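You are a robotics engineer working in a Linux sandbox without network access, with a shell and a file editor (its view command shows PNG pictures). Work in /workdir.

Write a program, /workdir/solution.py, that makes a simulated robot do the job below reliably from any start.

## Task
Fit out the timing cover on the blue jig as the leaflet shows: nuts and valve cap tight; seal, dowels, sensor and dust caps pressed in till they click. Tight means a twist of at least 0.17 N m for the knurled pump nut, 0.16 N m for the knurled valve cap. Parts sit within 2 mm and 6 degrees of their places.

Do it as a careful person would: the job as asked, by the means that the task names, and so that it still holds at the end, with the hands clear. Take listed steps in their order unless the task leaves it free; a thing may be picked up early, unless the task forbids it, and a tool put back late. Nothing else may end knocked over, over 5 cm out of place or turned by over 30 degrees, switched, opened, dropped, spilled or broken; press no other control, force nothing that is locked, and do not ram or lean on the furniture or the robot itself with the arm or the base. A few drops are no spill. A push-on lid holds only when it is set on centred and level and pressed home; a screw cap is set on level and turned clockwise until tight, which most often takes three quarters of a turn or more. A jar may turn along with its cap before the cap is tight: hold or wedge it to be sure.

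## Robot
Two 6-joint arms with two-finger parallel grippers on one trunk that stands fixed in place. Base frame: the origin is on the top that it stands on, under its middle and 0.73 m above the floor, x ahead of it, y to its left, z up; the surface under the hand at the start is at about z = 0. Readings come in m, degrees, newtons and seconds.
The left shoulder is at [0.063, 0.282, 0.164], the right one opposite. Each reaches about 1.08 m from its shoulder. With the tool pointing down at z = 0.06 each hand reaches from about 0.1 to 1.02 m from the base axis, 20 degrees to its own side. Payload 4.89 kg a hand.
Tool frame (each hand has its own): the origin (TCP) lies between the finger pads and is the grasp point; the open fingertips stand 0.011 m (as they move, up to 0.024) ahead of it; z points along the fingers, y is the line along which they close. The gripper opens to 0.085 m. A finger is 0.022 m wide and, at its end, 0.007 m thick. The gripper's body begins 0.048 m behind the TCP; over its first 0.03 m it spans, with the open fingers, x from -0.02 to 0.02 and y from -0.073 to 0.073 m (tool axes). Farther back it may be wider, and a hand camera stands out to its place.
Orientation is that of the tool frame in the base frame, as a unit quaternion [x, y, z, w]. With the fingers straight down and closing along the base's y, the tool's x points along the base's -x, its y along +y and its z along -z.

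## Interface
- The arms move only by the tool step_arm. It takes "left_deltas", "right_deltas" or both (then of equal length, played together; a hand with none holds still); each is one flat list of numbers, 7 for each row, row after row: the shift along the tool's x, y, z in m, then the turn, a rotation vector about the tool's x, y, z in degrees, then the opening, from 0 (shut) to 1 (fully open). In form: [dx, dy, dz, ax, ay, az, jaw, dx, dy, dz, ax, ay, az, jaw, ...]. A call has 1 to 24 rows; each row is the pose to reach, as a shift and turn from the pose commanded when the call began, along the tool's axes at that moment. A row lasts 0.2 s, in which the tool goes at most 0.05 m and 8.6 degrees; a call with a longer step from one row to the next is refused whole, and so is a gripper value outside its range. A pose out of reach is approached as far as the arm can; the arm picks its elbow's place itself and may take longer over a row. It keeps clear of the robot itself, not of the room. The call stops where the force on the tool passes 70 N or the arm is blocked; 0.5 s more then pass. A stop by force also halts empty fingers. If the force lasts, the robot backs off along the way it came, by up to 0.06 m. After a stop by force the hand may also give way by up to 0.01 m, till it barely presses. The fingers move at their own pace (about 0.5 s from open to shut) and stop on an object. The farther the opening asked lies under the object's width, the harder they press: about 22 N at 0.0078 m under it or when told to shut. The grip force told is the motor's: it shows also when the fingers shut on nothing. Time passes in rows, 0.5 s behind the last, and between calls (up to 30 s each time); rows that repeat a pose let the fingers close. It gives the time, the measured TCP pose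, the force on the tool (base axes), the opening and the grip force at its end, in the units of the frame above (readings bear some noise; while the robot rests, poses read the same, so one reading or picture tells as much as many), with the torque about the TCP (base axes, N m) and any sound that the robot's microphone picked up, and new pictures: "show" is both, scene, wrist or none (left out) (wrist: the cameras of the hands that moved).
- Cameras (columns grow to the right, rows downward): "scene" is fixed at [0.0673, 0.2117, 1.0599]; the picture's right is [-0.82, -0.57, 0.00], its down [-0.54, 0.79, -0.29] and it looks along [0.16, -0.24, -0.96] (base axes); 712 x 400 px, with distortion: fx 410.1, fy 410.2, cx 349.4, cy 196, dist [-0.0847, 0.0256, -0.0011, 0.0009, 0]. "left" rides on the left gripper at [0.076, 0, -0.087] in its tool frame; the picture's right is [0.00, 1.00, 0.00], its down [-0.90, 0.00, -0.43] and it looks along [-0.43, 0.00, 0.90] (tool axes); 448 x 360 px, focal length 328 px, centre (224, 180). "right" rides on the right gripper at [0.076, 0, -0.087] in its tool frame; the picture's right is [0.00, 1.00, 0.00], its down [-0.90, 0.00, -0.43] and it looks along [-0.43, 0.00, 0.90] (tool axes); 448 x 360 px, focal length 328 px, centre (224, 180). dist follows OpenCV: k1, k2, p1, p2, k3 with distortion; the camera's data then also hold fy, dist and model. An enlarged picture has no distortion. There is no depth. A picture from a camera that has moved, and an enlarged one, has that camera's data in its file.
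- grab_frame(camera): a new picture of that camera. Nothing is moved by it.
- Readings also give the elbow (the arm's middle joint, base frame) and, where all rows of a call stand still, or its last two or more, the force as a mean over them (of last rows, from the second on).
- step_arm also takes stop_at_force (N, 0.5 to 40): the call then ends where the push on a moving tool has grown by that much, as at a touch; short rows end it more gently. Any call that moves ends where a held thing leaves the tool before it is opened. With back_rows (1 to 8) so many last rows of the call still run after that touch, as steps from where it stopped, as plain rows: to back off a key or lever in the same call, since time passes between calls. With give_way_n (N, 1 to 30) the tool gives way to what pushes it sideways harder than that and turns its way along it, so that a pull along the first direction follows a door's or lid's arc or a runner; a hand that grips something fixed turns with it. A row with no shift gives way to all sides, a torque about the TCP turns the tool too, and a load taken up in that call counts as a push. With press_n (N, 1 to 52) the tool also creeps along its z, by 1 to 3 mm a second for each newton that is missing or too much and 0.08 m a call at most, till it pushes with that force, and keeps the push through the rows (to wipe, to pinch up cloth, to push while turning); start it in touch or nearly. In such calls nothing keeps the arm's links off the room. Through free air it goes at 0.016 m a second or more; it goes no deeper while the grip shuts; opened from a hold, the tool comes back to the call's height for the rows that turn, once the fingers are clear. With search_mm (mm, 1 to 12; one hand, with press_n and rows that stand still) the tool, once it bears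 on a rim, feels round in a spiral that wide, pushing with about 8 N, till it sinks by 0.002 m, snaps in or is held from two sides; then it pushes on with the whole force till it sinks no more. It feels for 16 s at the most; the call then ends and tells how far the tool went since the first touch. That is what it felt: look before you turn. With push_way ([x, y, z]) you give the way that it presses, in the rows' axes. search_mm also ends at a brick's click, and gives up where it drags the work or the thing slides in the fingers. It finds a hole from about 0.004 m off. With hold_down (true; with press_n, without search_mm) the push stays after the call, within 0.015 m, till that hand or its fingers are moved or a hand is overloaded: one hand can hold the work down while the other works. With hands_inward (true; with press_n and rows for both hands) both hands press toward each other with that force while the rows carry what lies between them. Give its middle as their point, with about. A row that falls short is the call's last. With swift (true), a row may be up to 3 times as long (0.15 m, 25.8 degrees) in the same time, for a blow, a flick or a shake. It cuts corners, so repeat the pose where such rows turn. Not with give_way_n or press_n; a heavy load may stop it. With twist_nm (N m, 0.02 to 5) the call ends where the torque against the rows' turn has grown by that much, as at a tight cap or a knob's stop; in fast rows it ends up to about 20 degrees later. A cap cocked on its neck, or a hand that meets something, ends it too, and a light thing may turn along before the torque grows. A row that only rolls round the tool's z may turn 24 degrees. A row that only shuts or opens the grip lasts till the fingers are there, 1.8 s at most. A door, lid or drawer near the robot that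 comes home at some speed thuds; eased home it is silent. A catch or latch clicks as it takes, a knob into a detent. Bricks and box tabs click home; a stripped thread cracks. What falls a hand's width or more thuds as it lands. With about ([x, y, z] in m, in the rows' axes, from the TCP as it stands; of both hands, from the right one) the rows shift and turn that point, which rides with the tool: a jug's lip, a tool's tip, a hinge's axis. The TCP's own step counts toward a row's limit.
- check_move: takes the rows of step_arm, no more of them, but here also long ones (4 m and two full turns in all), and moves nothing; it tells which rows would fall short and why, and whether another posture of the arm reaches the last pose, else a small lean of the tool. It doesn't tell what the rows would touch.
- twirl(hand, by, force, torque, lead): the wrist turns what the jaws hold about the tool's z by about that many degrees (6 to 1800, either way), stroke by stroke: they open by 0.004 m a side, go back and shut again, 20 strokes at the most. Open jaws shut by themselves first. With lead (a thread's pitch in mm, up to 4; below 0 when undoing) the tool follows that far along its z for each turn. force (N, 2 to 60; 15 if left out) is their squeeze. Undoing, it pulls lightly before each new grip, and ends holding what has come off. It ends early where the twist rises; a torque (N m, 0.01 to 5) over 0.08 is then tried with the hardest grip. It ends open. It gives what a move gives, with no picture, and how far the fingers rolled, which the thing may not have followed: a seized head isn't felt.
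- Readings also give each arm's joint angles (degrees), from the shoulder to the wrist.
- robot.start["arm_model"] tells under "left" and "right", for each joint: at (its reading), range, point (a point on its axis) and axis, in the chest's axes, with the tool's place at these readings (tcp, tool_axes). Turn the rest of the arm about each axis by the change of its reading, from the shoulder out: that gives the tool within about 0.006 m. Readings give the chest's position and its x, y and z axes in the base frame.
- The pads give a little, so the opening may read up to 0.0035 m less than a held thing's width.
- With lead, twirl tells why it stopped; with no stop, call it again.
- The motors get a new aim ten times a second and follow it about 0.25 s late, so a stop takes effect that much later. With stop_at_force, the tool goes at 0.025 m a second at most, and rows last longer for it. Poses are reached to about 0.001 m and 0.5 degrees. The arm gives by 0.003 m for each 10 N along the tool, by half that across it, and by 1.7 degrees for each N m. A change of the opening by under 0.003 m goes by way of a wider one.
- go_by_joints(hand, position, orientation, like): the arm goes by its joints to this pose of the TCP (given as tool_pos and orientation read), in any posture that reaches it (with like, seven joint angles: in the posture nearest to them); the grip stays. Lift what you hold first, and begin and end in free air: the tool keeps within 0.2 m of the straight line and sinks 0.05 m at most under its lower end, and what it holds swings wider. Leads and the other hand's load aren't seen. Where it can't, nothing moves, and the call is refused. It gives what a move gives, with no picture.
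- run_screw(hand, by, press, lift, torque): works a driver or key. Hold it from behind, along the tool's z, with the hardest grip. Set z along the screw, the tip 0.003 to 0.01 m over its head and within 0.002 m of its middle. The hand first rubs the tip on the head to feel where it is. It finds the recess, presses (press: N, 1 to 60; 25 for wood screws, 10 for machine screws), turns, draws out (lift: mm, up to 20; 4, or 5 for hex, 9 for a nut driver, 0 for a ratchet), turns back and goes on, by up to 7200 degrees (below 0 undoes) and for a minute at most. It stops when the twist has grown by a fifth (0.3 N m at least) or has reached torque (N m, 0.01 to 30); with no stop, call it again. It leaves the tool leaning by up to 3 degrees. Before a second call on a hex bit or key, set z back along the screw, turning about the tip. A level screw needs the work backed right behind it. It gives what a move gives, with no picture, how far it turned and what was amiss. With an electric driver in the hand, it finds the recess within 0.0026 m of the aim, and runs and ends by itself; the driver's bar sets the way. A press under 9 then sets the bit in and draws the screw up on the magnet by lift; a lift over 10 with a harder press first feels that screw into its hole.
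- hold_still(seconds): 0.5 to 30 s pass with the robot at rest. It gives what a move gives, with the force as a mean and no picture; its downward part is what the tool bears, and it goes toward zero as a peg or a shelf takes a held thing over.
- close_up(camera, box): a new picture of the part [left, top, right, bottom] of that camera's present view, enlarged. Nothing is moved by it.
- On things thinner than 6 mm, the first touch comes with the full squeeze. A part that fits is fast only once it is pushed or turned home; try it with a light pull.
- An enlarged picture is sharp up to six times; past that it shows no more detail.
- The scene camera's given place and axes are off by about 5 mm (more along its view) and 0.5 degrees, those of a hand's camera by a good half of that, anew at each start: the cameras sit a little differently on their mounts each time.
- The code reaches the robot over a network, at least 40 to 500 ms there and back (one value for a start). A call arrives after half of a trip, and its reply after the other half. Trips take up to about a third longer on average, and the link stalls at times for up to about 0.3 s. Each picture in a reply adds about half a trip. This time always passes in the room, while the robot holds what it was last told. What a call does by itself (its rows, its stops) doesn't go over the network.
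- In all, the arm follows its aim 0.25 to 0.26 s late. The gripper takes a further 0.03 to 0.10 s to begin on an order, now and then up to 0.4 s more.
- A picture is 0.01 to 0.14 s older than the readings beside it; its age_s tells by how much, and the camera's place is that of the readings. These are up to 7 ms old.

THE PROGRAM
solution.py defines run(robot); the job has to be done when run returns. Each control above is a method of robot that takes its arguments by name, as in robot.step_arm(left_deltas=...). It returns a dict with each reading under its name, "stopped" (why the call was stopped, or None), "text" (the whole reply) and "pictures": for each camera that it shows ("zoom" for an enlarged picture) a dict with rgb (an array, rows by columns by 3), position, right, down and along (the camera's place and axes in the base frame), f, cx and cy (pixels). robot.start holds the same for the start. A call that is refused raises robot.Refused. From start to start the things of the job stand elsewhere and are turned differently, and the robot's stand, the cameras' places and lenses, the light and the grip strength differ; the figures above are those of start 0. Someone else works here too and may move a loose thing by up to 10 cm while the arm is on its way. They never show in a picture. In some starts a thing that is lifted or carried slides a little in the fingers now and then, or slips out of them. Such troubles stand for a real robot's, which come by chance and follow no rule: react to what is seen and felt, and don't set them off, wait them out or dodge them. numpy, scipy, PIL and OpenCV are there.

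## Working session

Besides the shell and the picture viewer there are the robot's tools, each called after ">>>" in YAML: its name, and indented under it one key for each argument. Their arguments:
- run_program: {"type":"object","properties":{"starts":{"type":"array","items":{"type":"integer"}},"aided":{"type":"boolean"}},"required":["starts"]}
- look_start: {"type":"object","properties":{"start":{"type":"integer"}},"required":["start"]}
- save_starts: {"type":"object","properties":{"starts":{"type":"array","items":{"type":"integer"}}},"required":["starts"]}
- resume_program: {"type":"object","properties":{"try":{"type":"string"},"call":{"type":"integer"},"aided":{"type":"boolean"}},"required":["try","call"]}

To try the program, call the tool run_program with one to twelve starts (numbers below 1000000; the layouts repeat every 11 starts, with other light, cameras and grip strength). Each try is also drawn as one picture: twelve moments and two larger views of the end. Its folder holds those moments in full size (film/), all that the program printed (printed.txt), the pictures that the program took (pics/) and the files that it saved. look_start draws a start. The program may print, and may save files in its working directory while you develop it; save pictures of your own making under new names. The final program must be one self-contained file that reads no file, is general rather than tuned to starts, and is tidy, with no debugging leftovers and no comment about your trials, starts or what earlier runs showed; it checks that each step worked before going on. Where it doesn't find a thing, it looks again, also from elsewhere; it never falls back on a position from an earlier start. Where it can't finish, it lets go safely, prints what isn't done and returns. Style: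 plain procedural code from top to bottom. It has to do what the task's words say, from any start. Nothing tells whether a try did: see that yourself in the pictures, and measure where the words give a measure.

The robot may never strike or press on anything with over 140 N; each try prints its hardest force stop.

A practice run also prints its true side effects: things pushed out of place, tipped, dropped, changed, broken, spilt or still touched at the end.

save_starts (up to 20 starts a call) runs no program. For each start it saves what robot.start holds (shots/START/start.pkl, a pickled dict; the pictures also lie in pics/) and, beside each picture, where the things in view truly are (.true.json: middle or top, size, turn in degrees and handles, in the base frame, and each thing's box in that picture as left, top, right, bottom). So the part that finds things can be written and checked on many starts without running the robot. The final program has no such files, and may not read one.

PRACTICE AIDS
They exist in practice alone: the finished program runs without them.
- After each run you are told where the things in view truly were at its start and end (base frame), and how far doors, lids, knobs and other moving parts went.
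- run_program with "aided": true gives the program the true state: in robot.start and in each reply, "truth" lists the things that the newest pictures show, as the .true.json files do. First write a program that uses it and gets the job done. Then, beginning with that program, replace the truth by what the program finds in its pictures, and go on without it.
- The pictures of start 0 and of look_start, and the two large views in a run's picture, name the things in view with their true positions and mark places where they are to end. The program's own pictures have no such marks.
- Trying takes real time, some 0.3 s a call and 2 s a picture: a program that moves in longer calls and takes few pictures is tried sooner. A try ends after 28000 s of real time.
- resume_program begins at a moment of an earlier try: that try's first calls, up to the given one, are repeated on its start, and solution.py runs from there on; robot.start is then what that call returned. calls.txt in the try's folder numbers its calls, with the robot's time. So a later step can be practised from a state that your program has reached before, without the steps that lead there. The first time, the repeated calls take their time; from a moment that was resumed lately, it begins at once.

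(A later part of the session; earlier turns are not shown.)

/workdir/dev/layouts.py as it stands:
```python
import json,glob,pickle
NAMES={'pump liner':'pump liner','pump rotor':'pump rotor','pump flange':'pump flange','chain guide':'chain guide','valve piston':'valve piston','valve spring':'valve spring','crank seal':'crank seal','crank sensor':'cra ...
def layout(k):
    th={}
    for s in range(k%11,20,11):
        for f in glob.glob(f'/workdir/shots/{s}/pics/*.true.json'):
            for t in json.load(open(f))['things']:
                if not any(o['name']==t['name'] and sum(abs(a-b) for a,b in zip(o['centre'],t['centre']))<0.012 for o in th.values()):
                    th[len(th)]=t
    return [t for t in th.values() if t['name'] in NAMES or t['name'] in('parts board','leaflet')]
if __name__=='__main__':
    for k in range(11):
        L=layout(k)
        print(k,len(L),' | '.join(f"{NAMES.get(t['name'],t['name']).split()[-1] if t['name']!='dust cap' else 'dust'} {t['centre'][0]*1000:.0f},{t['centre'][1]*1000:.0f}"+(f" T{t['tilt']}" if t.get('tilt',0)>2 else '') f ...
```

View /workdir/pics/a.png

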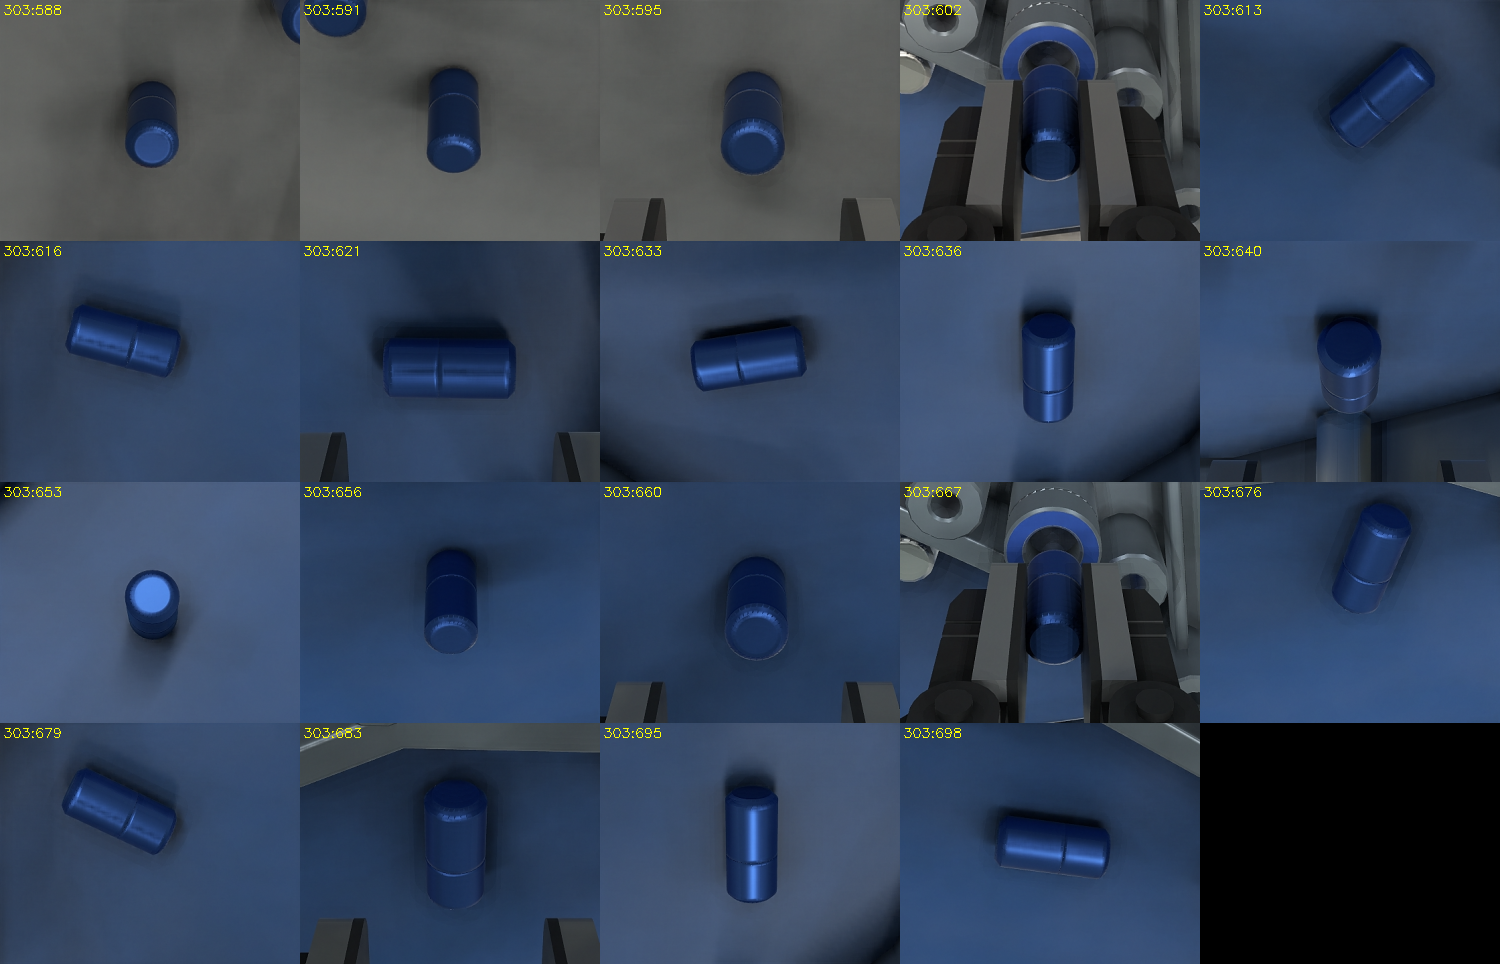

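```bash
cd /workdir/dev; grep -n "hold" ../runs/018_start303/printed.txt | cut -c1-200; cat w1.py; python w1.py 018_start303 dowel 594 613 | cut -c1-200; cat lib.py | head -60; ls
```

```text
"""w1.py RUN name a b: truth of a part over calls"""
from lib import *
log=load(sys.argv[1]); last=None
for i in range(int(sys.argv[3]),min(int(sys.argv[4]),len(log))):
    for t in log[i][2].get('truth') or []:
        if sys.argv[2] in t['name']:
            s={k:v for k,v in t.items() if k not in('box','name','size')}
            if s!=last: print(i,s)
            last=s
594 {'centre': [0.529, 0.272, 0.013], 'yaw': 7.0, 'tilt': 0, 'foot_top_z': [0.0, 0.026]}
594 {'centre': [0.501, 0.237, 0.013], 'yaw': -65.0, 'tilt': 0, 'foot_top_z': [0.0, 0.026]}
595 {'centre': [0.529, 0.272, 0.013], 'yaw': 7.0, 'tilt': 0, 'foot_top_z': [0.0, 0.026]}
595 {'centre': [0.501, 0.237, 0.013], 'yaw': -65.0, 'tilt': 0, 'foot_top_z': [0.0, 0.026]}
596 {'centre': [0.529, 0.272, 0.013], 'yaw': 7.0, 'tilt': 0, 'foot_top_z': [0.0, 0.026]}
596 {'centre': [0.501, 0.237, 0.013], 'yaw': -65.0, 'tilt': 0, 'foot_top_z': [0.0, 0.026]}
597 {'centre': [0.529, 0.271, 0.013], 'yaw': 7.0, 'tilt': 0, 'foot_top_z': [0.0, 0.026]}
597 {'centre': [0.501, 0.237, 0.013], 'yaw': -65.0, 'tilt': 0, 'foot_top_z': [0.0, 0.026]}
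598 {'centre': [0.529, 0.272, 0.086], 'yaw': 7.0, 'tilt': 0, 'foot_top_z': [0.073, 0.099]}
598 {'centre': [0.501, 0.237, 0.013], 'yaw': -65.0, 'tilt': 0, 'foot_top_z': [0.0, 0.026]}
599 {'centre': [0.529, 0.272, 0.086], 'yaw': 7.0, 'tilt': 0, 'foot_top_z': [0.073, 0.099]}
599 {'centre': [0.501, 0.237, 0.013], 'yaw': -65.0, 'tilt': 0, 'foot_top_z': [0.0, 0.026]}
600 {'centre': [0.449, -0.029, 0.085], 'yaw': -23.0, 'tilt': 0, 'foot_top_z': [0.072, 0.098]}
600 {'centre': [0.501, 0.237, 0.013], 'yaw': -65.0, 'tilt': 0, 'foot_top_z': [0.0, 0.026]}
601 {'centre': [0.448, -0.029, 0.071], 'yaw': -23.0, 'tilt': 0, 'foot_top_z': [0.058, 0.084]}
601 {'centre': [0.501, 0.237, 0.013], 'yaw': -65.0, 'tilt': 0, 'foot_top_z': [0.0, 0.026]}
602 {'centre': [0.448, -0.029, 0.071], 'yaw': -23.0, 'tilt': 0, 'foot_top_z': [0.058, 0.084]}
602 {'centre': [0.501, 0.237, 0.013], 'yaw': -65.0, 'tilt': 0, 'foot_top_z': [0.0, 0.026]}
603 {'centre': [0.448, -0.029, 0.071], 'yaw': -23.0, 'tilt': 0, 'foot_top_z': [0.058, 0.084]}
603 {'centre': [0.501, 0.237, 0.013], 'yaw': -65.0, 'tilt': 0, 'foot_top_z': [0.0, 0.026]}
604 {'centre': [0.464, -0.121, 0.086], 'yaw': -37.0, 'tilt': 23, 'foot_top_z': [0.071, 0.101]}
604 {'centre': [0.501, 0.237, 0.013], 'yaw': -65.0, 'tilt': 0, 'foot_top_z': [0.0, 0.026]}
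605 {'centre': [0.463, -0.121, 0.045], 'yaw': -37.0, 'tilt': 23, 'foot_top_z': [0.03, 0.06]}
605 {'centre': [0.501, 0.237, 0.013], 'yaw': -65.0, 'tilt': 0, 'foot_top_z': [0.0, 0.026]}
606 {'centre': [0.463, -0.121, 0.026], 'yaw': -37.0, 'tilt': 23, 'foot_top_z': [0.011, 0.041]}
606 {'centre': [0.501, 0.237, 0.013], 'yaw': -65.0, 'tilt': 0, 'foot_top_z': [0.0, 0.026]}
607 {'centre': [0.453, -0.115, 0.018], 'yaw': -116.0, 'tilt': 90, 'foot_top_z': [0.011, 0.025]}
607 {'centre': [0.501, 0.237, 0.013], 'yaw': -65.0, 'tilt': 0, 'foot_top_z': [0.0, 0.026]}
608 {'centre': [0.453, -0.115, 0.018], 'yaw': -116.0, 'tilt': 90, 'foot_top_z': [0.011, 0.025]}
608 {'centre': [0.501, 0.237, 0.013], 'yaw': -65.0, 'tilt': 0, 'foot_top_z': [0.0, 0.026]}
609 {'centre': [0.453, -0.115, 0.018], 'yaw': -116.0, 'tilt': 90, 'foot_top_z': [0.011, 0.025]}
609 {'centre': [0.501, 0.237, 0.013], 'yaw': -65.0, 'tilt': 0, 'foot_top_z': [0.0, 0.026]}
610 {'centre': [0.453, -0.115, 0.018], 'yaw': -116.0, 'tilt': 90, 'foot_top_z': [0.011, 0.025]}
610 {'centre': [0.501, 0.237, 0.013], 'yaw': -65.0, 'tilt': 0, 'foot_top_z': [0.0, 0.026]}
611 {'centre': [0.453, -0.115, 0.018], 'yaw': -116.0, 'tilt': 90, 'foot_top_z': [0.011, 0.025]}
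611 {'centre': [0.501, 0.237, 0.013], 'yaw': -65.0, 'tilt': 0, 'foot_top_z': [0.0, 0.026]}
612 {'centre': [0.453, -0.115, 0.018], 'yaw': -116.0, 'tilt': 90, 'foot_top_z': [0.011, 0.025]}
612 {'centre': [0.501, 0.237, 0.013], 'yaw': -65.0, 'tilt': 0, 'foot_top_z': [0.0, 0.026]}
"""Loads src/*.py into one module S; helpers to turn logs into views."""
import glob,types,pickle,time,sys
import numpy as np,cv2
from util import sheet
from layouts import NAMES,layout
S=types.ModuleType('S')
for f in sorted(glob.glob('/workdir/src/[0-9]*.py')):
    exec(compile(open(f).read(),f,'exec'),S.__dict__)
MM=S.MM
def load(run):
    f=open(f'/workdir/runs/{run}/log.pkl','rb'); out=[]
    while f.peek(1): out.append(pickle.load(f))
    return out[0] if isinstance(out[0],list) else out
def blank_job(): return dict(tool={},felt={},load={},heard=[],offsets={h:[] for h in S.HANDS},joints={},width={},lens={h:dict(mount=S.MOUNT,scale=1.0,grey=None) for h in S.HANDS})
S._say=lambda *a:None
def oldviews(run,log=None):
    log=log or load(run); job=blank_job(); out=[]
    for i,(n,k,r,_) in enumerate(log):
        S.noted(job,r)
        if n in('grab_frame','close_up') and k['camera']!='scene':
            hand=k['camera']; p=list(r['pictures'].values())[0]
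            T=S.given_tool(job,hand,p); v=S.view_from(job,hand,T,S.moved(T@S.MOUNT,.19*S.Z) if n=='close_up' else None,p['f'],np.array([p['cx'],p['cy']]))
            out.append(dict(v,rgb=p['rgb'],zoom=n=='close_up',call=i,truth=r.get('truth') or [],thing=k.get('thing')))
    return job,out
def overlay(view,parts,centre,radius,size=220,gain=None):
    """Crop around centre with the parts' edges drawn."""
    c=S.project(view,centre); depth=(centre-view['camera'][:3,3])@view['camera'][:3,2]; h=radius/max(depth,.02)*view['f']; k=size/2/h
    M=np.array([[k,0,size/2-.5-k*c[0]],[0,k,size/2-.5-k*c[1]]])
    g=gain or 120/np.mean(view['grey'])
    im=np.uint8(np.clip(cv2.warpAffine(view['rgb'],M,(size,size),flags=cv2.INTER_CUBIC)*g,0,255))
    for name,pose in parts:
        pts,runs,outl,_=S.aspect_in(view,name,pose)
        for p,o in zip(S.project(view,pts)@M[:,:2].T+M[:,2],outl):
            if 0<=p[0]<size-1 and 0<=p[1]<size-1: im[int(p[1]+.5),int(p[0]+.5)]=(0,255,0) if o else (255,0,255)
    return im
def events(run): return pickle.load(open(f'/workdir/runs/{run}/events.pkl','rb'))
def truth_of(log,upto=None):
    th=[]
    for n,k,r,_ in log[:upto]:
        for t in r.get('truth') or []:
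            if t['name'] in NAMES:
                th=[o for o in th if not(o['name']==t['name'] and S.distance(o['centre'],t['centre'])<.015)]+[t]
    return th
def tilt(p): return S.angle_between(p[:3,2],S.Z)
def report(found,truth,quiet=True):
    used=set(); good=[]
    for f in found:
        m=S.middle_of(f['name'],f['pose'])
        k=min(range(len(truth)),key=lambda k:S.distance(truth[k]['centre'],m)); t=truth[k]; d=S.distance(t['centre'],m)*1000
        ok=NAMES[t['name']]==f['name'] and d<20
        if ok: used.add(k); good.append(f['score'])
        dt=abs(tilt(f['pose'])-t['tilt'])
        if not ok or not quiet or (dt>12 and not(S.PARTS[f['name']].get('reversible') and dt>168)): print('   ','ok ' if ok else 'BAD',f"{f['name']:13s} {f['score']:.2f}",np.round(m*1000),f"T{tilt(f['pose']):.0f} | {t['name']} d{d:.0f} T{t['tilt']}")
    for k,t in enumerate(truth):
        if k not in used: print('    MISS',t['name'],t['centre'],t['tilt'])
    print('    ok',len(good),'scores',np.round(sorted(good)[:5],2))
a1.py
a10.py
a11.py
a12.py
a13.py
a14.py
a2.py
a3.py
a4.py
a5.py
a6.py
a7.py
a8.py
a9.py
an.py
an.sh
b1.py
b2.py
b3.py
ba0.py
ba1.npy
ba1.py
ba2.py
cases_009_start24.pkl
cases_009_start28.pkl
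cases_009_start30.pkl
cases_012_start33.pkl
cases_012_start38.pkl
cases_012_start41.pkl
cases_013_start34.pkl
cases_013_start35.pkl
cases_013_start36.pkl
cases_013_start37.pkl
cases_013_start39.pkl
cases_013_start40.pkl
cases_013_start42.pkl
cases_013_start43.pkl
cases_013_start52.pkl
collect1.py
collect2.py
collect3.py
e1.py
e2.py
e3.py
e4.py
e5.py
e6.py
ed.py
fake.py
g1.py
g2.py
glimpse_011_start23.pkl
glimpse_011_start24.pkl
glimpse_011_start30.pkl
h1.py
he17.npy
he9.npy
kin.py
layouts.py
lib.py
lint.py
m1.py
p1.py
p2.py
pic.py
q1.py
rec.py
recal.py
s1.py
s2.py
s3.py
show.py
survey_007_start22.pkl
survey_007_start23.pkl
survey_007_start24.pkl
survey_007_start25.pkl
survey_007_start26.pkl
survey_007_start27.pkl
survey_007_start28.pkl
survey_007_start29.pkl
survey_007_start30.pkl
survey_007_start31.pkl
survey_007_start32.pkl
survey_012_start33.pkl
survey_012_start38.pkl
survey_012_start41.pkl
survey_013_start34.pkl
survey_013_start35.pkl
survey_013_start36.pkl
survey_013_start37.pkl
survey_013_start39.pkl
survey_013_start40.pkl
survey_013_start42.pkl
survey_013_start43.pkl
survey_013_start52.pkl
survey_014_start44.pkl
survey_014_start45.pkl
survey_014_start46.pkl
survey_014_start47.pkl
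survey_014_start48.pkl
survey_014_start49.pkl
survey_014_start50.pkl
survey_014_start51.pkl
survey_014_start53.pkl
survey_014_start54.pkl
survey_014_start58.pkl
t1.py
t2.py
t3.py
t4.py
t5.py
t6.py
t7.py
t8.py
tr.sh
trace.py
util.py
v1.py
w1.py
w2.py
w3.py
w4.py
w5.py
w6.py
w7.py
w8.py
w9.py
x1.py
x2.py
x3.py
x4.py
x5.py
x6.py
```

```bash
cd /workdir; cat src/30_vision.py | sed -n 1,420p
```

```text
# ---------------------------------------------------------------------------------------------------- pictures

def project(view, points):
    """Pixel positions (x, y) of points in a view."""
    local = (points - view["camera"][:3, 3]) @ view["camera"][:3, :3]
    return local[..., :2] / np.maximum(local[..., 2:], 1e-3) * view["f"] + view["centre"] - 0.5


def sample(image, pixels):
    """The image's values at pixel positions; zero outside it."""
    count = pixels.size // 2
    grid = np.zeros((count // 256 + 1, 256, 2), np.float32)
    grid.reshape(-1, 2)[:count] = np.clip(pixels, -9, 9999).reshape(-1, 2)
    values = cv2.remap(np.asarray(image, np.float32), grid, None, cv2.INTER_LINEAR)
    return values.reshape(grid.size // 2, -1)[:count].reshape(pixels.shape[:-1] + image.shape[2:])


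def open_mask(view, balls):
    """1 where neither the fingers nor the robot's own body fill the picture."""
    coarse = (np.stack(np.meshgrid(*[np.arange(n // 8) for n in PICTURE]), -1) + 0.5) * 8
    rays = unit(np.dstack([(coarse - view["centre"]) / view["f"], np.ones(coarse.shape[:2])]))
    centres = moved(inverse(view["camera"]), balls[:, :3])
    ahead = rays @ centres.T
    blocked = ((ahead > 0) & ((centres ** 2).sum(1) - ahead ** 2 < balls[:, 3] ** 2)).any(2)
    mask = cv2.resize(np.uint8(~blocked), tuple(PICTURE.tolist()), interpolation=cv2.INTER_NEAREST)
    for box in finger_boxes(view["width"]) + finger_boxes(view["width"] - 2 * MM):
        corners = project(view, moved(view["tool"], list(itertools.product(*box))))
        cv2.fillConvexPoly(mask, cv2.convexHull(np.int32(np.clip(corners, -9999, 9999))), 0)
    return mask


def calibrated(job, view):
    """The view with what is now known of its camera's true mounting, lens and colour cast."""
    lens, tool = job["lens"][view["hand"]], nudged(view["given tool"], np.mean(job["offsets"][view["hand"]], 0))
    return dict(view, tool=tool, camera=tool @ lens["mount"], f=view["given f"] * lens["scale"], grey=lens["grey"])


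def bench_grey(views, heights):
    """The colour that the bare bench has in some views."""
    points = map_points(heights[::10, ::10], 10 * MM)
    points = points[(points[..., 2] == 0) & (points[..., 0] > 0) & (points[..., 0] < 0.6)]
    colours = np.vstack([sample(view["rgb"], project(view, points[in_sight(view, points, heights)])) for view in views])
    return np.median(colours[np.ptp(np.log(colours + 1), axis=1) < 0.35], axis=0)


def colour_match(rgb, grey, colour):
    """How well each pixel agrees with one of COLOURS, from 0 to 1."""
    logs = np.log((np.float32(rgb) + 3) / (grey + 3))
    features = (logs[..., 0] - logs[..., 1], logs[..., 1] - logs[..., 2], logs.max(-1))
    margin = np.min([np.minimum(value - low, high - value) for value, (low, high) in zip(features, COLOURS[colour])], 0)
    return np.clip(0.5 + margin / 0.12, 0, 1).astype(np.float32)


def contrast(image):
    """Each pixel's squared contrast: as a vector at twice the angle of its edge, and as a plain number."""
    image = cv2.GaussianBlur(np.float32(image), (0, 0), 0.6)
    dx, dy = (cv2.Scharr(image, -1, *order, scale=1 / 32) for order in ((1, 0), (0, 1)))
    return np.dstack([(dx * dx - dy * dy).sum(2), 2 * (dx * dy).sum(2)]), (dx * dx + dy * dy).sum(2, keepdims=True)


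def patch_of(view, point, radius, grain):
    """The piece of a view around a point, with pixels no finer than grain; None if it is not in view.

    Its "edges" tell just where an edge lies and how strong it is; in its "marks" any clear edge counts about 1.
    """
    depth = (point - view["camera"][:3, 3]) @ view["camera"][:3, 2]
    if depth < 0.03:
        return None
    middle, half = project(view, point), radius / depth * view["f"] + 4
    low, high = np.clip([middle - half, middle + half], 0, PICTURE).astype(int)
    scale = min(depth / view["f"] / grain, 1.0)
    if (high - low).min() * scale < 12:
        return None
    rgb, mask = (cv2.resize(np.float32(view[key][low[1]:high[1], low[0]:high[0]]), None, fx=scale, fy=scale,
                            interpolation=cv2.INTER_AREA) for key in ("rgb", "open"))
    if rgb.shape[:2] == (high[1] - low[1], high[0] - low[0]):
        scale = 1.0
    tones = rgb / view["grey"] + 0.05
    edges, energy = contrast(np.sqrt(tones))
    marks = edges / (energy + np.clip(20 * np.percentile(energy, 25), 0.014 ** 2, 0.035 ** 2))
    return dict(view, rgb=rgb, open=mask, f=view["f"] * scale, centre=(view["centre"] - low) * scale, marks=marks,
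                edges=edges if scale < 0.7 else contrast(tones ** 2)[0], grain=depth / view["f"] / scale)


def patches_of(views, point, radius, grain):
    return [patch for patch in (patch_of(view, point, radius, grain) for view in views) if patch]


def in_sight(view, points, heights):
    """Which points show in a view: inside the picture and hidden neither by the robot nor by the height map."""
    steps = np.array([4, 8, 12, 17, 23, 30, 40, 55, 80, 120, 170, 230]) * MM
    path = points[:, None] + unit(view["camera"][:3, 3] - points)[:, None] * steps[:, None]
    hidden = (path[..., 2] + 2 * MM < heights[cells_of(path)]).any(1)
    _, aside, ahead = ((points - view["tool"][:3, 3]) @ view["tool"][:3, :3]).T
    in_hand = (abs(aside) < view["width"] / 2 - 0.4 * MM) & (ahead < 0.04)
    return ~hidden & (in_hand | (sample(view["open"], project(view, points)) > 0.99))


# ------------------------------------------------------------------------------------------------ fitting edges

@functools.lru_cache(1500)
def aspect_of(name, bearing, slant, away):
    """What a part turns to an eye in its own frame: edge pieces (middles, runs, which are outline) and face points."""
    shape = shape_of(name)
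    eye = shape["middle"] + moved(turn(Z, bearing) @ turn(Y, slant), away * Z)
    edges, faces = shape["edges"], shape["surface"][:300]
    facing = np.einsum("nkc,nc->nk", edges[:, 2:], eye - edges[:, 0]) > 0
    outline = facing[:, 0] != facing[:, 1]
    chosen = np.flatnonzero(outline | shape["creases"] & facing[:, 0])
    chosen = chosen[is_exposed(shape, edges[chosen, 0], eye)]
    faces = faces[(shape["normals"][:300] * unit(eye - faces)).sum(1) > 0.35]
    return edges[chosen, 0], edges[chosen, 1], outline[chosen], faces[is_exposed(shape, faces, eye)]


def aspect_in(view, name, pose):
    """The aspect that a part at a pose turns to a camera, in the base frame."""
    eye = moved(inverse(pose), view["camera"][:3, 3]) - shape_of(name)["middle"]
    bearing = math.degrees(math.atan2(eye[1], eye[0]))
    own = bearing % PARTS[name]["repeat"] if "repeat" in PARTS[name] else 0
    pose = pose @ turn(Z, bearing - own)
    points, runs, outline, faces = aspect_of(name, 10 * round(own / 10), 3 * round(angle_between(eye, Z) / 3),
                                             1.5 ** round(math.log(np.linalg.norm(eye), 1.5)))
    return moved(pose, points), runs @ pose[:3, :3].T, outline, moved(pose, faces)


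def drawn(view, points, runs):
    """Pixel position, unit normal and length of each edge piece."""
    pixels = project(view, points)
    along = project(view, points + runs) - pixels
    return pixels, unit(along[:, ::-1] * (1, -1)), np.linalg.norm(along, axis=1)


def doubled(normals):
    return np.column_stack([normals[:, 0] ** 2 - normals[:, 1] ** 2, 2 * normals[:, 0] * normals[:, 1]])


def nearest_edges(patch, pixels, normals, reach):
    """For each drawn piece, how far along its normal the likeliest edge in the picture lies, and how clear it is."""
    offsets = np.arange(-math.ceil(2 * reach) - 1, math.ceil(2 * reach) + 2) / 2
    line = pixels[:, None] + offsets[:, None] * normals[:, None]
    strength, marks = (np.maximum(np.einsum("nkc,nc->nk", sample(patch[key], line), doubled(normals)), 0)
                       for key in ("edges", "marks"))
    strength = ndimage.gaussian_filter1d(np.sqrt(strength), 0.8, axis=1, mode="nearest")
    before, here, after = strength[:, :-2], strength[:, 1:-1], strength[:, 2:]
    marks = marks[:, 1:-1] * ((here > before) & (here >= after))
    best = np.arange(len(pixels)), (marks * here ** 0.3 * np.exp(-(offsets[1:-1] / reach) ** 2)).argmax(1)
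    between = 0.25 * (after - before)[best] / np.maximum((2 * here - before - after)[best], 1e-12)
    return offsets[1:-1][best[1]] + np.clip(between, -0.25, 0.25), marks[best]


def match_edges(patch, points, runs, worth, reach, slide):
    """Matches edge pieces, each of some worth, to a picture, after sliding them together to where they fit best.

    Gives for each piece its miss in pixels, that miss's weight, the pixels gained for each metre that the piece moves,
    its length, and how well an edge bears it out once the slide is allowed for.
    """
    pixels, normals, lengths = drawn(patch, points, runs)
    offsets = np.array(list(itertools.product(range(-slide, slide + 1), repeat=2)))
    marks = np.einsum("snc,nc->sn", sample(patch["marks"], pixels + offsets[:, None]), doubled(normals))
    offset = offsets[(np.maximum(marks, 0) ** 2 @ (lengths * worth) * (1 - 0.005 * abs(offsets).sum(1))).argmax()]
    misses, clarity = nearest_edges(patch, pixels + offset, normals, reach)
    weights = worth * clarity ** 2 * np.minimum(lengths, 4) / 4
    rest = misses
    for _ in range(3):
        pull = normals.T * weights / (1 + (2 * rest / reach) ** 2)
        rest = misses - normals @ np.linalg.solve(pull @ normals + np.eye(2), pull @ misses)
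    local = moved(inverse(patch["camera"]), points)
    slopes = np.column_stack([normals, -(normals * local[:, :2]).sum(1) / local[:, 2]]) * patch["f"] / local[:, 2:]
    return (misses + normals @ offset, weights / (1 + (2 * rest / reach) ** 2), slopes @ patch["camera"][:3, :3].T,
            lengths, clarity * np.exp(-(rest / 1.3) ** 2))


def fit_pose(name, pose, patches, heights, reaches, prior=None):
    """Moves a pose till the part's edges lie on those in the pictures.

    The prior is a pose and a matrix that turns the departure from it (shift, turn) into standard deviations.
    Each picture may be off sideways by a little on its own.
    """
    size = 6 + 3 * len(patches)
    for reach in reaches:
        middle = middle_of(name, pose)
        normal = np.diag([(8 * MM) ** -2] * 3 + [0.25 ** -2] * 3 + [(0.3 * MM) ** -2] * (size - 6))
        right = np.zeros(size)
        for k, patch in enumerate(patches):
            points, runs, outline, _ = aspect_in(patch, name, pose)
            worth = in_sight(patch, points, heights) * np.where(outline, 1, 0.4)
            misses, weights, slopes, *_ = match_edges(patch, points, runs, worth, reach, 3)
            rows = np.zeros((len(points), size))
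            rows[:, :6] = np.hstack([slopes, np.cross(points - middle, slopes)])
            rows[:, 6 + 3 * k:9 + 3 * k] = slopes
            normal += (rows.T * weights) @ rows
            right += (rows.T * weights) @ misses
        if prior:
            strayed = np.r_[middle - middle_of(name, prior[0]), rotation_of(pose @ inverse(prior[0]))]
            normal[:6, :6] += prior[1].T @ prior[1]
            right[:6] -= prior[1].T @ prior[1] @ strayed
        step = np.linalg.solve(normal, right)
        pose = shift(step[:3]) @ about(middle, spin(step[3:6])) @ pose
    return pose


def evidence_for(name, pose, patches, heights):
    """What the pictures bear out of a part at a pose: lengths of its outline and of its creases that are met beyond
    chance, the length of outline that should show, and the share of its faces that have its colour.

    Its foot counts less, as it lies in shadow.
    """
    sums = np.zeros(6)
    for patch in patches:
        points, runs, outline, faces = aspect_in(patch, name, pose)
        shown = in_sight(patch, points, heights)
        *_, lengths, hits = match_edges(patch, points, runs, shown * np.where(outline, 1, 0.4), 2,
                                        min(round(0.8 * MM / patch["grain"]), 3))
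        lengths = lengths * np.where(points[:, 2] < points[:, 2].min() + 2 * MM, 0.4, 1)
        met, faces = shown * lengths * (hits - CHANCE), faces[in_sight(patch, faces, heights)]
        tint = colour_match(sample(patch["rgb"], project(patch, faces)), patch["grey"], PARTS[name]["colour"])
        sums += [met @ outline, met @ ~outline, lengths @ (shown & outline), lengths @ outline, tint.sum(), len(tint)]
    outline, creases, shown, whole, tinted, faces = sums
    expected = max(shown, 0.3 * whole, 1)
    return outline - CHANCE * (expected - shown), creases, expected, tinted / max(faces, 1)


def sheen_of(name, pose, patches, heights):
    """How much more the pictures are streaked along a part's axis on its faces than beyond either of its ends."""
    streaks, count, axis = np.zeros(3), 1, pose[:3, 2]
    for patch in patches:
        faces = aspect_in(patch, name, pose)[3]
        faces = faces[in_sight(patch, faces, heights)]
        foot = faces - np.outer((faces - pose[:3, 3]) @ axis, axis)
        for k, points in enumerate((faces, foot - 8 * MM * axis, foot + (shape_of(name)["height"] + 8 * MM) * axis)):
            pixels, normals, _ = drawn(patch, points, MM * axis)
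            streaks[k] += (np.maximum((sample(patch["marks"], pixels) * doubled(normals)).sum(1), 0) ** 2).sum()
        count += len(faces)
    return max(streaks[0] - streaks[1:].max(), 0) / count


def likeness(name, pose, patches, heights):
    """How well the pictures bear out a part at a pose: about 1 for the part itself, under 0.5 for chance.

    A polished part often shows its highlight more clearly than its outline.
    """
    outline, creases, expected, tinted = evidence_for(name, pose, patches, heights)
    sheen = sheen_of(name, pose, patches, heights) if PARTS[name].get("polished") else 0
    by_shape = CHANCE + (outline + 0.2 * creases) / expected + 0.6 * sheen
    return by_shape * min(0.4 + tinted, 1 if is_grey(name) else 1.15)


@functools.cache
def attitudes(name, upright):
    """The ways in which a part may stand, or also lie, as turns about its middle."""
    part = PARTS[name]
    yaws = range(0, part["repeat"], 10) if "repeat" in part else [0]
    tilts = [(0, 1), (17, 6), (33, 10), (52, 14), (70, 18), (90, 20), (110, 18), (150, 10), (165, 6), (180, 1)]
    tilts = tilts[:1 if upright else 2 if part.get("repeat") == 360 else 6 if part.get("reversible") else None]
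    tilts += [(part["lies"], 45)] if "lies" in part and not upright else []
    turns = [turn(np.r_[axis, 0], tilt) @ turn(Z, yaw) @ shift(-shape_of(name)["middle"])
             for tilt, count in tilts for axis in circle(0, 0, 1, count) for yaw in yaws]
    return [pose for pose in turns if part.get("repeat") != 360 or pose[2, 2] > 0.5 or abs(pose[2, 0]) < 0.08]


def rough_poses(name, view, spot, spread, upright, count):
    """The best few poses of a part near a spot, from sliding its drawings over one picture."""
    shape = shape_of(name)
    patch = patch_of(view, spot, spread + 1.2 * shape["radius"], shape["radius"] / 18)
    if patch is None:
        return []
    slide = int(spread / patch["grain"]) + 1
    bins = np.float32(doubled(circle(0, 0, 1, 16)[:8]))
    layers = cv2.GaussianBlur(cv2.dilate(np.maximum(patch["marks"] @ bins.T, 0) ** 2, np.ones((3, 3))), (0, 0), 0.8)
    tint = colour_match(patch["rgb"], patch["grey"], PARTS[name]["colour"])
    layers = np.moveaxis(np.dstack([layers - 0.5 * layers.mean(2, keepdims=True), tint]), 2, 0)
    layers = np.pad(layers * patch["open"], [(0, 0)] + [(2 * slide + 1,) * 2] * 2)
    windows = np.lib.stride_tricks.sliding_window_view(layers, (2 * slide + 1,) * 2, axis=(1, 2))
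    limit, found = np.array(windows.shape[2:0:-1]) - 1, []
    for attitude in attitudes(name, upright):
        pose = shift(spot) @ attitude
        points, runs, outline, faces = aspect_in(patch, name, pose)
        pixels, normals, lengths = drawn(patch, points, runs)
        share = np.cumsum(lengths * np.where(outline, 1, 0.2))
        chosen = np.searchsorted(share, (np.arange(64) + 0.5) / 64 * share[-1])
        x, y = np.clip(np.rint(pixels[chosen]).astype(int) + slide + 1, 0, limit).T
        scores = windows[(doubled(normals[chosen]) @ bins.T).argmax(1), y, x].mean(0)
        x, y = np.clip(np.rint(project(patch, faces[:24])).astype(int) + slide + 1, 0, limit).T
        scores = scores * np.minimum(0.3 + windows[8, y, x].sum(0) / max(len(x), 1), 1)
        row, column = np.unravel_index(scores.argmax(), scores.shape)
        aside = patch["camera"][:3, :2] @ (column - slide, row - slide) * patch["grain"]
        score = scores.max() + 0.04 * (abs(attitude[2, 2]) > 0.999) - 0.12 * is_headlong(name, attitude)
        found.append((score, shift(aside) @ pose))
    poses = []
    for score, pose in sorted(found, key=lambda entry: -entry[0]):
        if score > 0.25 and len(poses) < count and not any(is_alike(name, pose, other, 5 * MM, 35) for other in poses):
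            poses.append(pose)
    return poses


def is_headlong(name, pose):
    """Whether a part that would fall over from there stands on its head."""
    return "lies" in PARTS[name] and pose[2, 2] < -0.85


def is_alike(name, a, b, apart, degrees):
    axes = (0, 2) if PARTS[name].get("repeat") == 360 else (2,)
    return (distance(middle_of(name, a), middle_of(name, b)) < apart
            and all(angle_between(a[:3, k], b[:3, k]) < degrees for k in axes))


def hover_of(name, pose, heights):
    """How far a part floats over the height map (below zero: sinks into it), forgiving a little at steps."""
    points = moved(pose, shape_of(name)["surface"][:600])[:, None] + level_points(circle(0, 0, 3, 6), 0)
    gaps = points[..., 2] - heights[cells_of(points)]
    return float(np.clip(0, gaps.min(), gaps.max(1).min()))


def levelled(name, pose, heights):
    """A prior that holds a part as it rests on level ground, if it nearly does or the ground is flat; else None."""
    surface, tilt = shape_of(name)["surface"][:600], angle_between(pose[:3, 2], Z)
    lean = min((tilt - rest for rest in (0, 180, PARTS[name].get("lies", 0))), key=abs)
    ground = heights[cells_of(moved(pose, surface * (1.1, 1.1, 1)))]
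    flat = np.ptp(ground) < MM
    if abs(lean) > (20 if flat else 2.5):
        return None
    pose = about(middle_of(name, pose), turn(np.cross(pose[:3, 2], Z), lean)) @ pose
    hover = moved(pose, shape_of(name)["edges"][:, 0])[:, 2].min() - ground.max()
    rests = abs(hover) < (12 if flat else 3) * MM and ground.max() < COVER_FLOOR * MM
    return shift(-hover * rests * Z) @ pose, np.diag([0, 0, rests * 10 / MM, 1e4, 1e4, 0])


def landed(name, pose, view, heights):
    """A pose slid along the camera's line of sight till the part meets the ground, rather than merely grazes it."""
    slides = np.arange(-55, 46, 2)[:, None] * MM * unit(middle_of(name, pose) - view["camera"][:3, 3])
    points = moved(pose, shape_of(name)["surface"][:200]) + slides[:, None]
    sunk = (points[..., 2] < heights[cells_of(points)]).mean(1)
    before = (sunk[5:] > 0.12).argmax()
    return shift(slides[before + (sunk[before:] > sunk[before] + 0.02).argmax()]) @ pose


def best_sighting(name, guesses, coarse, sharp, heights):
    """The likeliest sighting that some guessed poses lead to, fitted to coarse patches and then to any sharp ones."""
    best, tried = dict(name=name, pose=np.eye(4), score=0.0), []
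    for pose in guesses:
        fallen = levelled(name, pose, heights) if "lies" in PARTS[name] and abs(pose[2, 2]) < 0.5 else None
        reaches = (2, 2) if fallen else (5, 4, 3, 2, 2) if sharp or pose[2, 2] < 0.99 else (5, 3, 2)
        pose = fit_pose(name, fallen[0] if fallen else pose, coarse, heights, reaches, fallen)
        if any(is_alike(name, pose, other, MM, 4) for other in tried):
            continue
        tried.append(pose)
        pose = fit_pose(name, pose, sharp, heights, (4, 3, 2, 2) if sharp else (), fallen)
        level = levelled(name, pose, heights)
        if level:
            pose = fit_pose(name, level[0], sharp or coarse, heights, (2, 1.5), level)
        score = likeness(name, pose, coarse, heights)
        if sharp:
            score += 0.3 * (likeness(name, pose, sharp, heights) - score)
        unrest = max(abs(hover_of(name, pose, heights)) - 3 * MM, 0)
        score -= unrest / (50 * MM) + 0.04 * (level is None or pose[2, 2] < 0) + 0.2 * is_headlong(name, pose)
        if score > best["score"]:
            best = dict(name=name, pose=pose, score=score)
    return best


def locate(name, views, heights, spot, spread, upright=False, fine=False):
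    """The likeliest sighting of a part that rests near a spot.

    A fine one is also rocked about its top and turned end for end, to see whether the pictures bear that out better.
    """
    radius = shape_of(name)["radius"]
    around = spot + level_points(circle(0, 0, (radius + spread / 2) / MM, 8), 10)
    shown = [in_sight(view, around, heights).mean() for view in views]
    order = np.argsort([distance(view["camera"][:3, 3], spot) - share for view, share in zip(views, shown)])
    views = [views[k] for k in order if shown[k] > 0.2][:3]
    guesses = [landed(name, pose, view, heights) for view in views[:2 if upright else 3]
               for pose in rough_poses(name, view, spot, spread, upright, 1 if upright else 4 if fine else 2)]
    coarse, sharp = (patches_of(views, spot, spread + radius + 10 * MM, radius / count) if wanted else []
                     for count, wanted in ((25, guesses), (60, fine)))
    best = best_sighting(name, guesses, coarse, sharp, heights)
    while fine and 0 < best["score"] < SURE:
        top = max(moved(best["pose"], [0 * Z, shape_of(name)["height"] * Z]), key=lambda end: end[2])
        guesses = [about(top, turn(np.r_[axis, 0], 10)) @ best["pose"] for axis in circle(0, 0, 1, 6)]
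        rocked = best_sighting(name, guesses, coarse, sharp, heights)
        if rocked["score"] < best["score"] + 0.01:
            break
        best = rocked
    if fine and best["score"] > LIKELY and not PARTS[name].get("reversible"):
        twin = best_sighting(name, [upended(name, best["pose"])], coarse, sharp, heights)
        own, other = (sum(evidence_for(name, part["pose"], coarse + sharp, heights)[:2]) for part in (best, twin))
        if twin["score"] > LIKELY and other > 1.05 * own:
            return twin
    return best


# ------------------------------------------------------------------------------------------ the jig and the boards

def mosaic(views, images, z, cell):
    """What the images show on the level z, as a map; NaN where no view reaches."""
    points = map_points(blank_map(cell) + z, cell)
    total, count = blank_map(cell), blank_map(cell)
    for view, image in zip(views, images):
        pixels = project(view, points)
        total += sample(image * view["open"], pixels)
        count += sample(view["open"], pixels)
    return np.where(count > 0.5, total / np.maximum(count, 0.5), np.nan).astype(np.float32)


def best_placement(evidence, cell, figures, yaws):
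    """The pose at which some weighted outlines gather the most evidence, and the share of the most possible."""
    half = int(max(np.linalg.norm(outline, axis=1).max() for outline, _ in figures) * MM / cell) + 1
    best = (-np.inf, None)
    for yaw in yaws:
        kernel = np.zeros((2 * half + 1,) * 2, np.float32)
        for outline, weight in figures:
            corners = moved(turn(Z, yaw), level_points(outline, 0))[:, 1::-1] / cell + half
            cv2.fillPoly(kernel, [np.int32(corners * 16)], weight, shift=4)
        scores = cv2.filter2D(np.nan_to_num(evidence), -1, kernel / abs(kernel).sum(), borderType=cv2.BORDER_CONSTANT)
        if scores.max() > best[0]:
            place = MAP_CORNER + np.array(np.unravel_index(scores.argmax(), scores.shape)) * cell
            best = (scores.max(), shift(np.r_[place, 0]) @ turn(Z, yaw))
    return best


def pieces_of(rings):
```

```bash
cd /workdir/dev; cat h1.py; cat trace.py; ls -la ../runs/*/events.pkl | awk '{print $5,$9}' | tr '\n' ' ' | sed 's#../runs/##g; s#/events.pkl##g'; nproc; free -m
```

```text
"""replays check_hold and the pick-up look"""
from lib import *
np.set_printoptions(precision=1,suppress=True,linewidth=200)
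for run in sys.argv[1:]:
    log=load(run); j0,V=oldviews(run,log); ev=events(run); V={v['call']:v for v in V}; ground=None; out=[]
    for e in ev:
        if e[0] not in('check_hold','pick_up') or e[1] not in V: continue
        job=dict(e[3]); job['offsets']=j0['offsets']
        ground=S.ground_map(job['station'],job['boards']) if ground is None else ground; job['fixed']=S.with_parts(ground,job['fitted'])
        view=S.calibrated(job,V[e[1]]); S.take_view=lambda *a:view
        if e[0]=='check_hold':
            h=e[4][0]; name=job['held'][h]['name']; said=[]; S._say=lambda *a:said.extend(a); r=S.check_hold(job,h)
            m=S.middle_of(name,view['tool']@job['held'][h]['pose']); t=min([t for t in view['truth'] if NAMES.get(t['name'])==name] or [dict(centre=m,tilt=-1)],key=lambda t:S.distance(t['centre'],m))
            if r!=e[5] or not r or t['tilt']>3: print(run[9:],e[1],name,e[5],'->',r,'%.2f'%said[1],said[2],said[3],'true tilt',t['tilt'],'err',(m-t['centre'])*1000)
        else:
            part,plan=e[4]; name=part['name']; middle,radius=S.middle_of(name,plan['pose']),S.shape_of(name)['radius']
            pa=S.patches_of([view],middle,radius+.01,radius/40); pose=S.fit_pose(name,plan['pose'],pa,job['fixed'],(4,3,2,2),(plan['pose'],np.diag([1/MM,1/MM,50/MM,3000,3000,100])))
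            q=S.likeness(name,pose,pa,job['fixed'])/part['score']; there=any(NAMES.get(t['name'])==name and S.distance(t['centre'],middle)<.005 for t in view['truth'])
            if q<.7 or not there or S.distance(S.middle_of(name,pose),middle)>.0012: out.append(f"{e[1]}:{name.split()[-1]} q{q:.2f} d{1000*S.distance(S.middle_of(name,pose),middle):.1f}{'' if there else ' GONE'}")
    print(run[9:],'picks',out)


# ---- development only: records calls and traces functions
import pickle as _pk, time as _tm, traceback as _tb
class _Stream:
    def __init__(s): s.n=0; s.f=None
    def __len__(s): return s.n
    def append(s,x):
        s.f=s.f or open('log.pkl','wb'); _pk.dump(x,s.f); s.f.flush(); s.n+=1
_FINE=0; _LOG=_Stream(); _TXT=[]; _JOB={}; _T=[0.0]
def _fmt(v):
    if isinstance(v,dict) and 'name' in v and 'pose' in v:
        return f"<{v['name']} {v.get('score',0):.2f} {np.round(middle_of(v['name'],v['pose'])*1000,1).tolist()} T{angle_between(v['pose'][:3,2],Z):.1f}>"
    if isinstance(v,dict) and 'puts' in v:
        return f"<plan {v['hand']} pitch{v['grip']['pitch']} w{v['grip']['width']*1000:.0f} tilt{v['grip']['tilt']} grip{v['grip']['cost']:.1f} cost{v['cost']:.1f} put{v['puts'][0]['cost']:.1f} drop{v['puts'][0].get('drop')} stroke{v['puts'][0].get('stroke')}>"
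    if isinstance(v,dict): return '<view>' if 'camera' in v else '{}'
    if isinstance(v,np.ndarray): return str(np.round(np.r_[v[:3,3]*1000,angle_between(v[:3,2],Z)],1).tolist()) if v.shape==(4,4) else str(np.round(v,4 if abs(v).max()<1 and _FINE else 1).tolist()) if v.size<7 else f'a{v.shape}'
    if isinstance(v,(list,tuple)):
        n=1 if v and isinstance(v[0],dict) and 'name' not in v[0] else 25
        return '['+', '.join(_fmt(x) for x in v[:n])+(f' ..{len(v)}' if len(v)>n else '')+']'
    if isinstance(v,(float,np.floating)): return f'{v:.4f}'
    return str(v)
def _say(*a): _TXT.append(f"[{len(_LOG)-1} {_T[0]:.0f}s] "+' '.join(_fmt(x) for x in a))
def _light(v):
    if isinstance(v,dict): return {k:_light(x) for k,x in v.items() if k not in('robot','airspace','ground','fixed','views','rgb','open')}
    if isinstance(v,(list,tuple)): return type(v)(_light(x) for x in v[:3 if len(v) and isinstance(v[0],dict) and 'hover' in v[0] else 40])
    return v
_EV=[]
def _trace(name):
    f=globals()[name]
    def g(*a,**k):
        n=len(_LOG); t=_tm.process_time(); before=_light(_JOB.get('job',{}))
        if name in _ENTER: _say('>>',name,*[x for x in a if x is not _JOB.get('job')])
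        r=f(*a,**k)
        if name=='new_job': _JOB['job']=r; return r
        _say(name,*[x for x in a if x is not _JOB.get('job') and name not in('spot_parts','fit_lens')],'->',r,f'(from {n}, cpu {_tm.process_time()-t:.1f})')
        _EV.append((name,n,len(_LOG),before,_light([x for x in a if x is not _JOB.get('job') and not(isinstance(x,np.ndarray) and x.size>1e5)]),_light(r)))
        return r
    globals()[name]=g
class _Rec:
    def __init__(s,robot): s.r=robot; s.start=robot.start; s.Refused=robot.Refused; _LOG.append(('start',{},robot.start,0))
    def __getattr__(s,n):
        f=getattr(s.r,n)
        def g(**k):
            t=_tm.time()
            if _T[0]>globals().get('_LIMIT',3200): raise RuntimeError('time limit')
            try: r=f(**k)
            except s.Refused as e:
                _LOG.append((n,k,{'text':'REFUSED '+str(e),'stopped':None},0)); _say('REFUSED',n,str(e)); raise
            _LOG.append((n,k,r,_tm.time()-t)); _T[0]=r.get('t',_T[0])
            if n=='check_move' and 'fall short' in r['text']: _say('   check:',r['text'][:170])
            elif n not in('check_move','grab_frame','close_up'):
                extra=[l for l in r['text'].split('\n') if not l.startswith(('t:','left_','right_','chest','left joints','right joints'))]
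                hand=k.get('hand') or ('left' if 'left_deltas' in k else 'right')
                opts={a:b for a,b in k.items() if 'deltas' not in a and a!='swift'}
                if extra or opts: _say('  ',n,str(opts)[:90],np.array(r[hand+'_tool_pos'])*1000,'F',np.array(r[hand+'_contact_force']),'Tz',r[hand+'_torque'][2],'w',r[hand+'_gripper_width'],' | '.join(extra).replace("the force on the tool changed by as much as was asked; the commanded pose now lies on the row's line, as far along as the tool got",'touch')[:330])
            return r
        return g
_ENTER=('fit_step',)
for _n in 'new_job find_jig fit_lens find_boards spot_parts inspect plans_for pick_up check_hold install set_in put_down press_home screw_home feel_top fit_step'.split():
    if _n in globals(): _trace(_n)
def _save():
    import resource; _say('maxrss',resource.getrusage(0).ru_maxrss//1024,'cpu',round(_tm.process_time()))
    _pk.dump(_EV,open('events.pkl','wb')); open('trace.txt','w').write('\n'.join(_TXT)+'\n')
_fit=fit_step
def fit_step(job,name,place):
    if not _fit(job,name,place): print('FAILED',name); job['fitted'].append(dict(name='dowel',pose=shift((.7,1.3,0)),score=1.))
    _save(); return True
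_run=run
def run(robot):
    try: (globals().get('_dev') or _run)(_Rec(robot))
    except Exception: _say(_tb.format_exc()); print(_tb.format_exc()[-700:])
    finally:
        _save()
68856 007_start22 61435 007_start23 67557 007_start24 63712 007_start25 66629 007_start26 67493 007_start27 64697 007_start28 64475 007_start29 65090 007_start30 65452 007_start31 63041 007_start32 5 008_start22 682914 009_start24 654217 009_start28 657391 009_start30 5 010_start23 346162 011_start23 267286 011_start24 421912 011_start30 450615 012_start33 484365 012_start38 465427 012_start41 414830 013_start34 541012 013_start35 613758 013_start36 628677 013_start37 438900 013_start39 475062 013_start40 853455 013_start42 554395 013_start43 530176 013_start52 490392 014_start44 504411 014_start45 514898 014_start46 1076255 014_start47 640292 014_start48 810442 014_start49 509783 014_start50 606765 014_start51 526557 014_start53 498456 014_start54 561397 014_start58 1067808 015_start104 772338 015_start108 257273 016_start110 564961 016_start111 533863 016_start112 509747 016_start115 664950 016_start116 790639 016_start118 549621 016_start120 469683 018_start302 645980 018_start303 619561 018_start304 530554 018_start305 452153 018_start307 532342 018_start308 861065 018_start309 642998 018_start310 2
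               total        used        free      shared  buff/cache   available
Mem:            3984         367        3283          13         578        3617
Swap:              0           0           0
```

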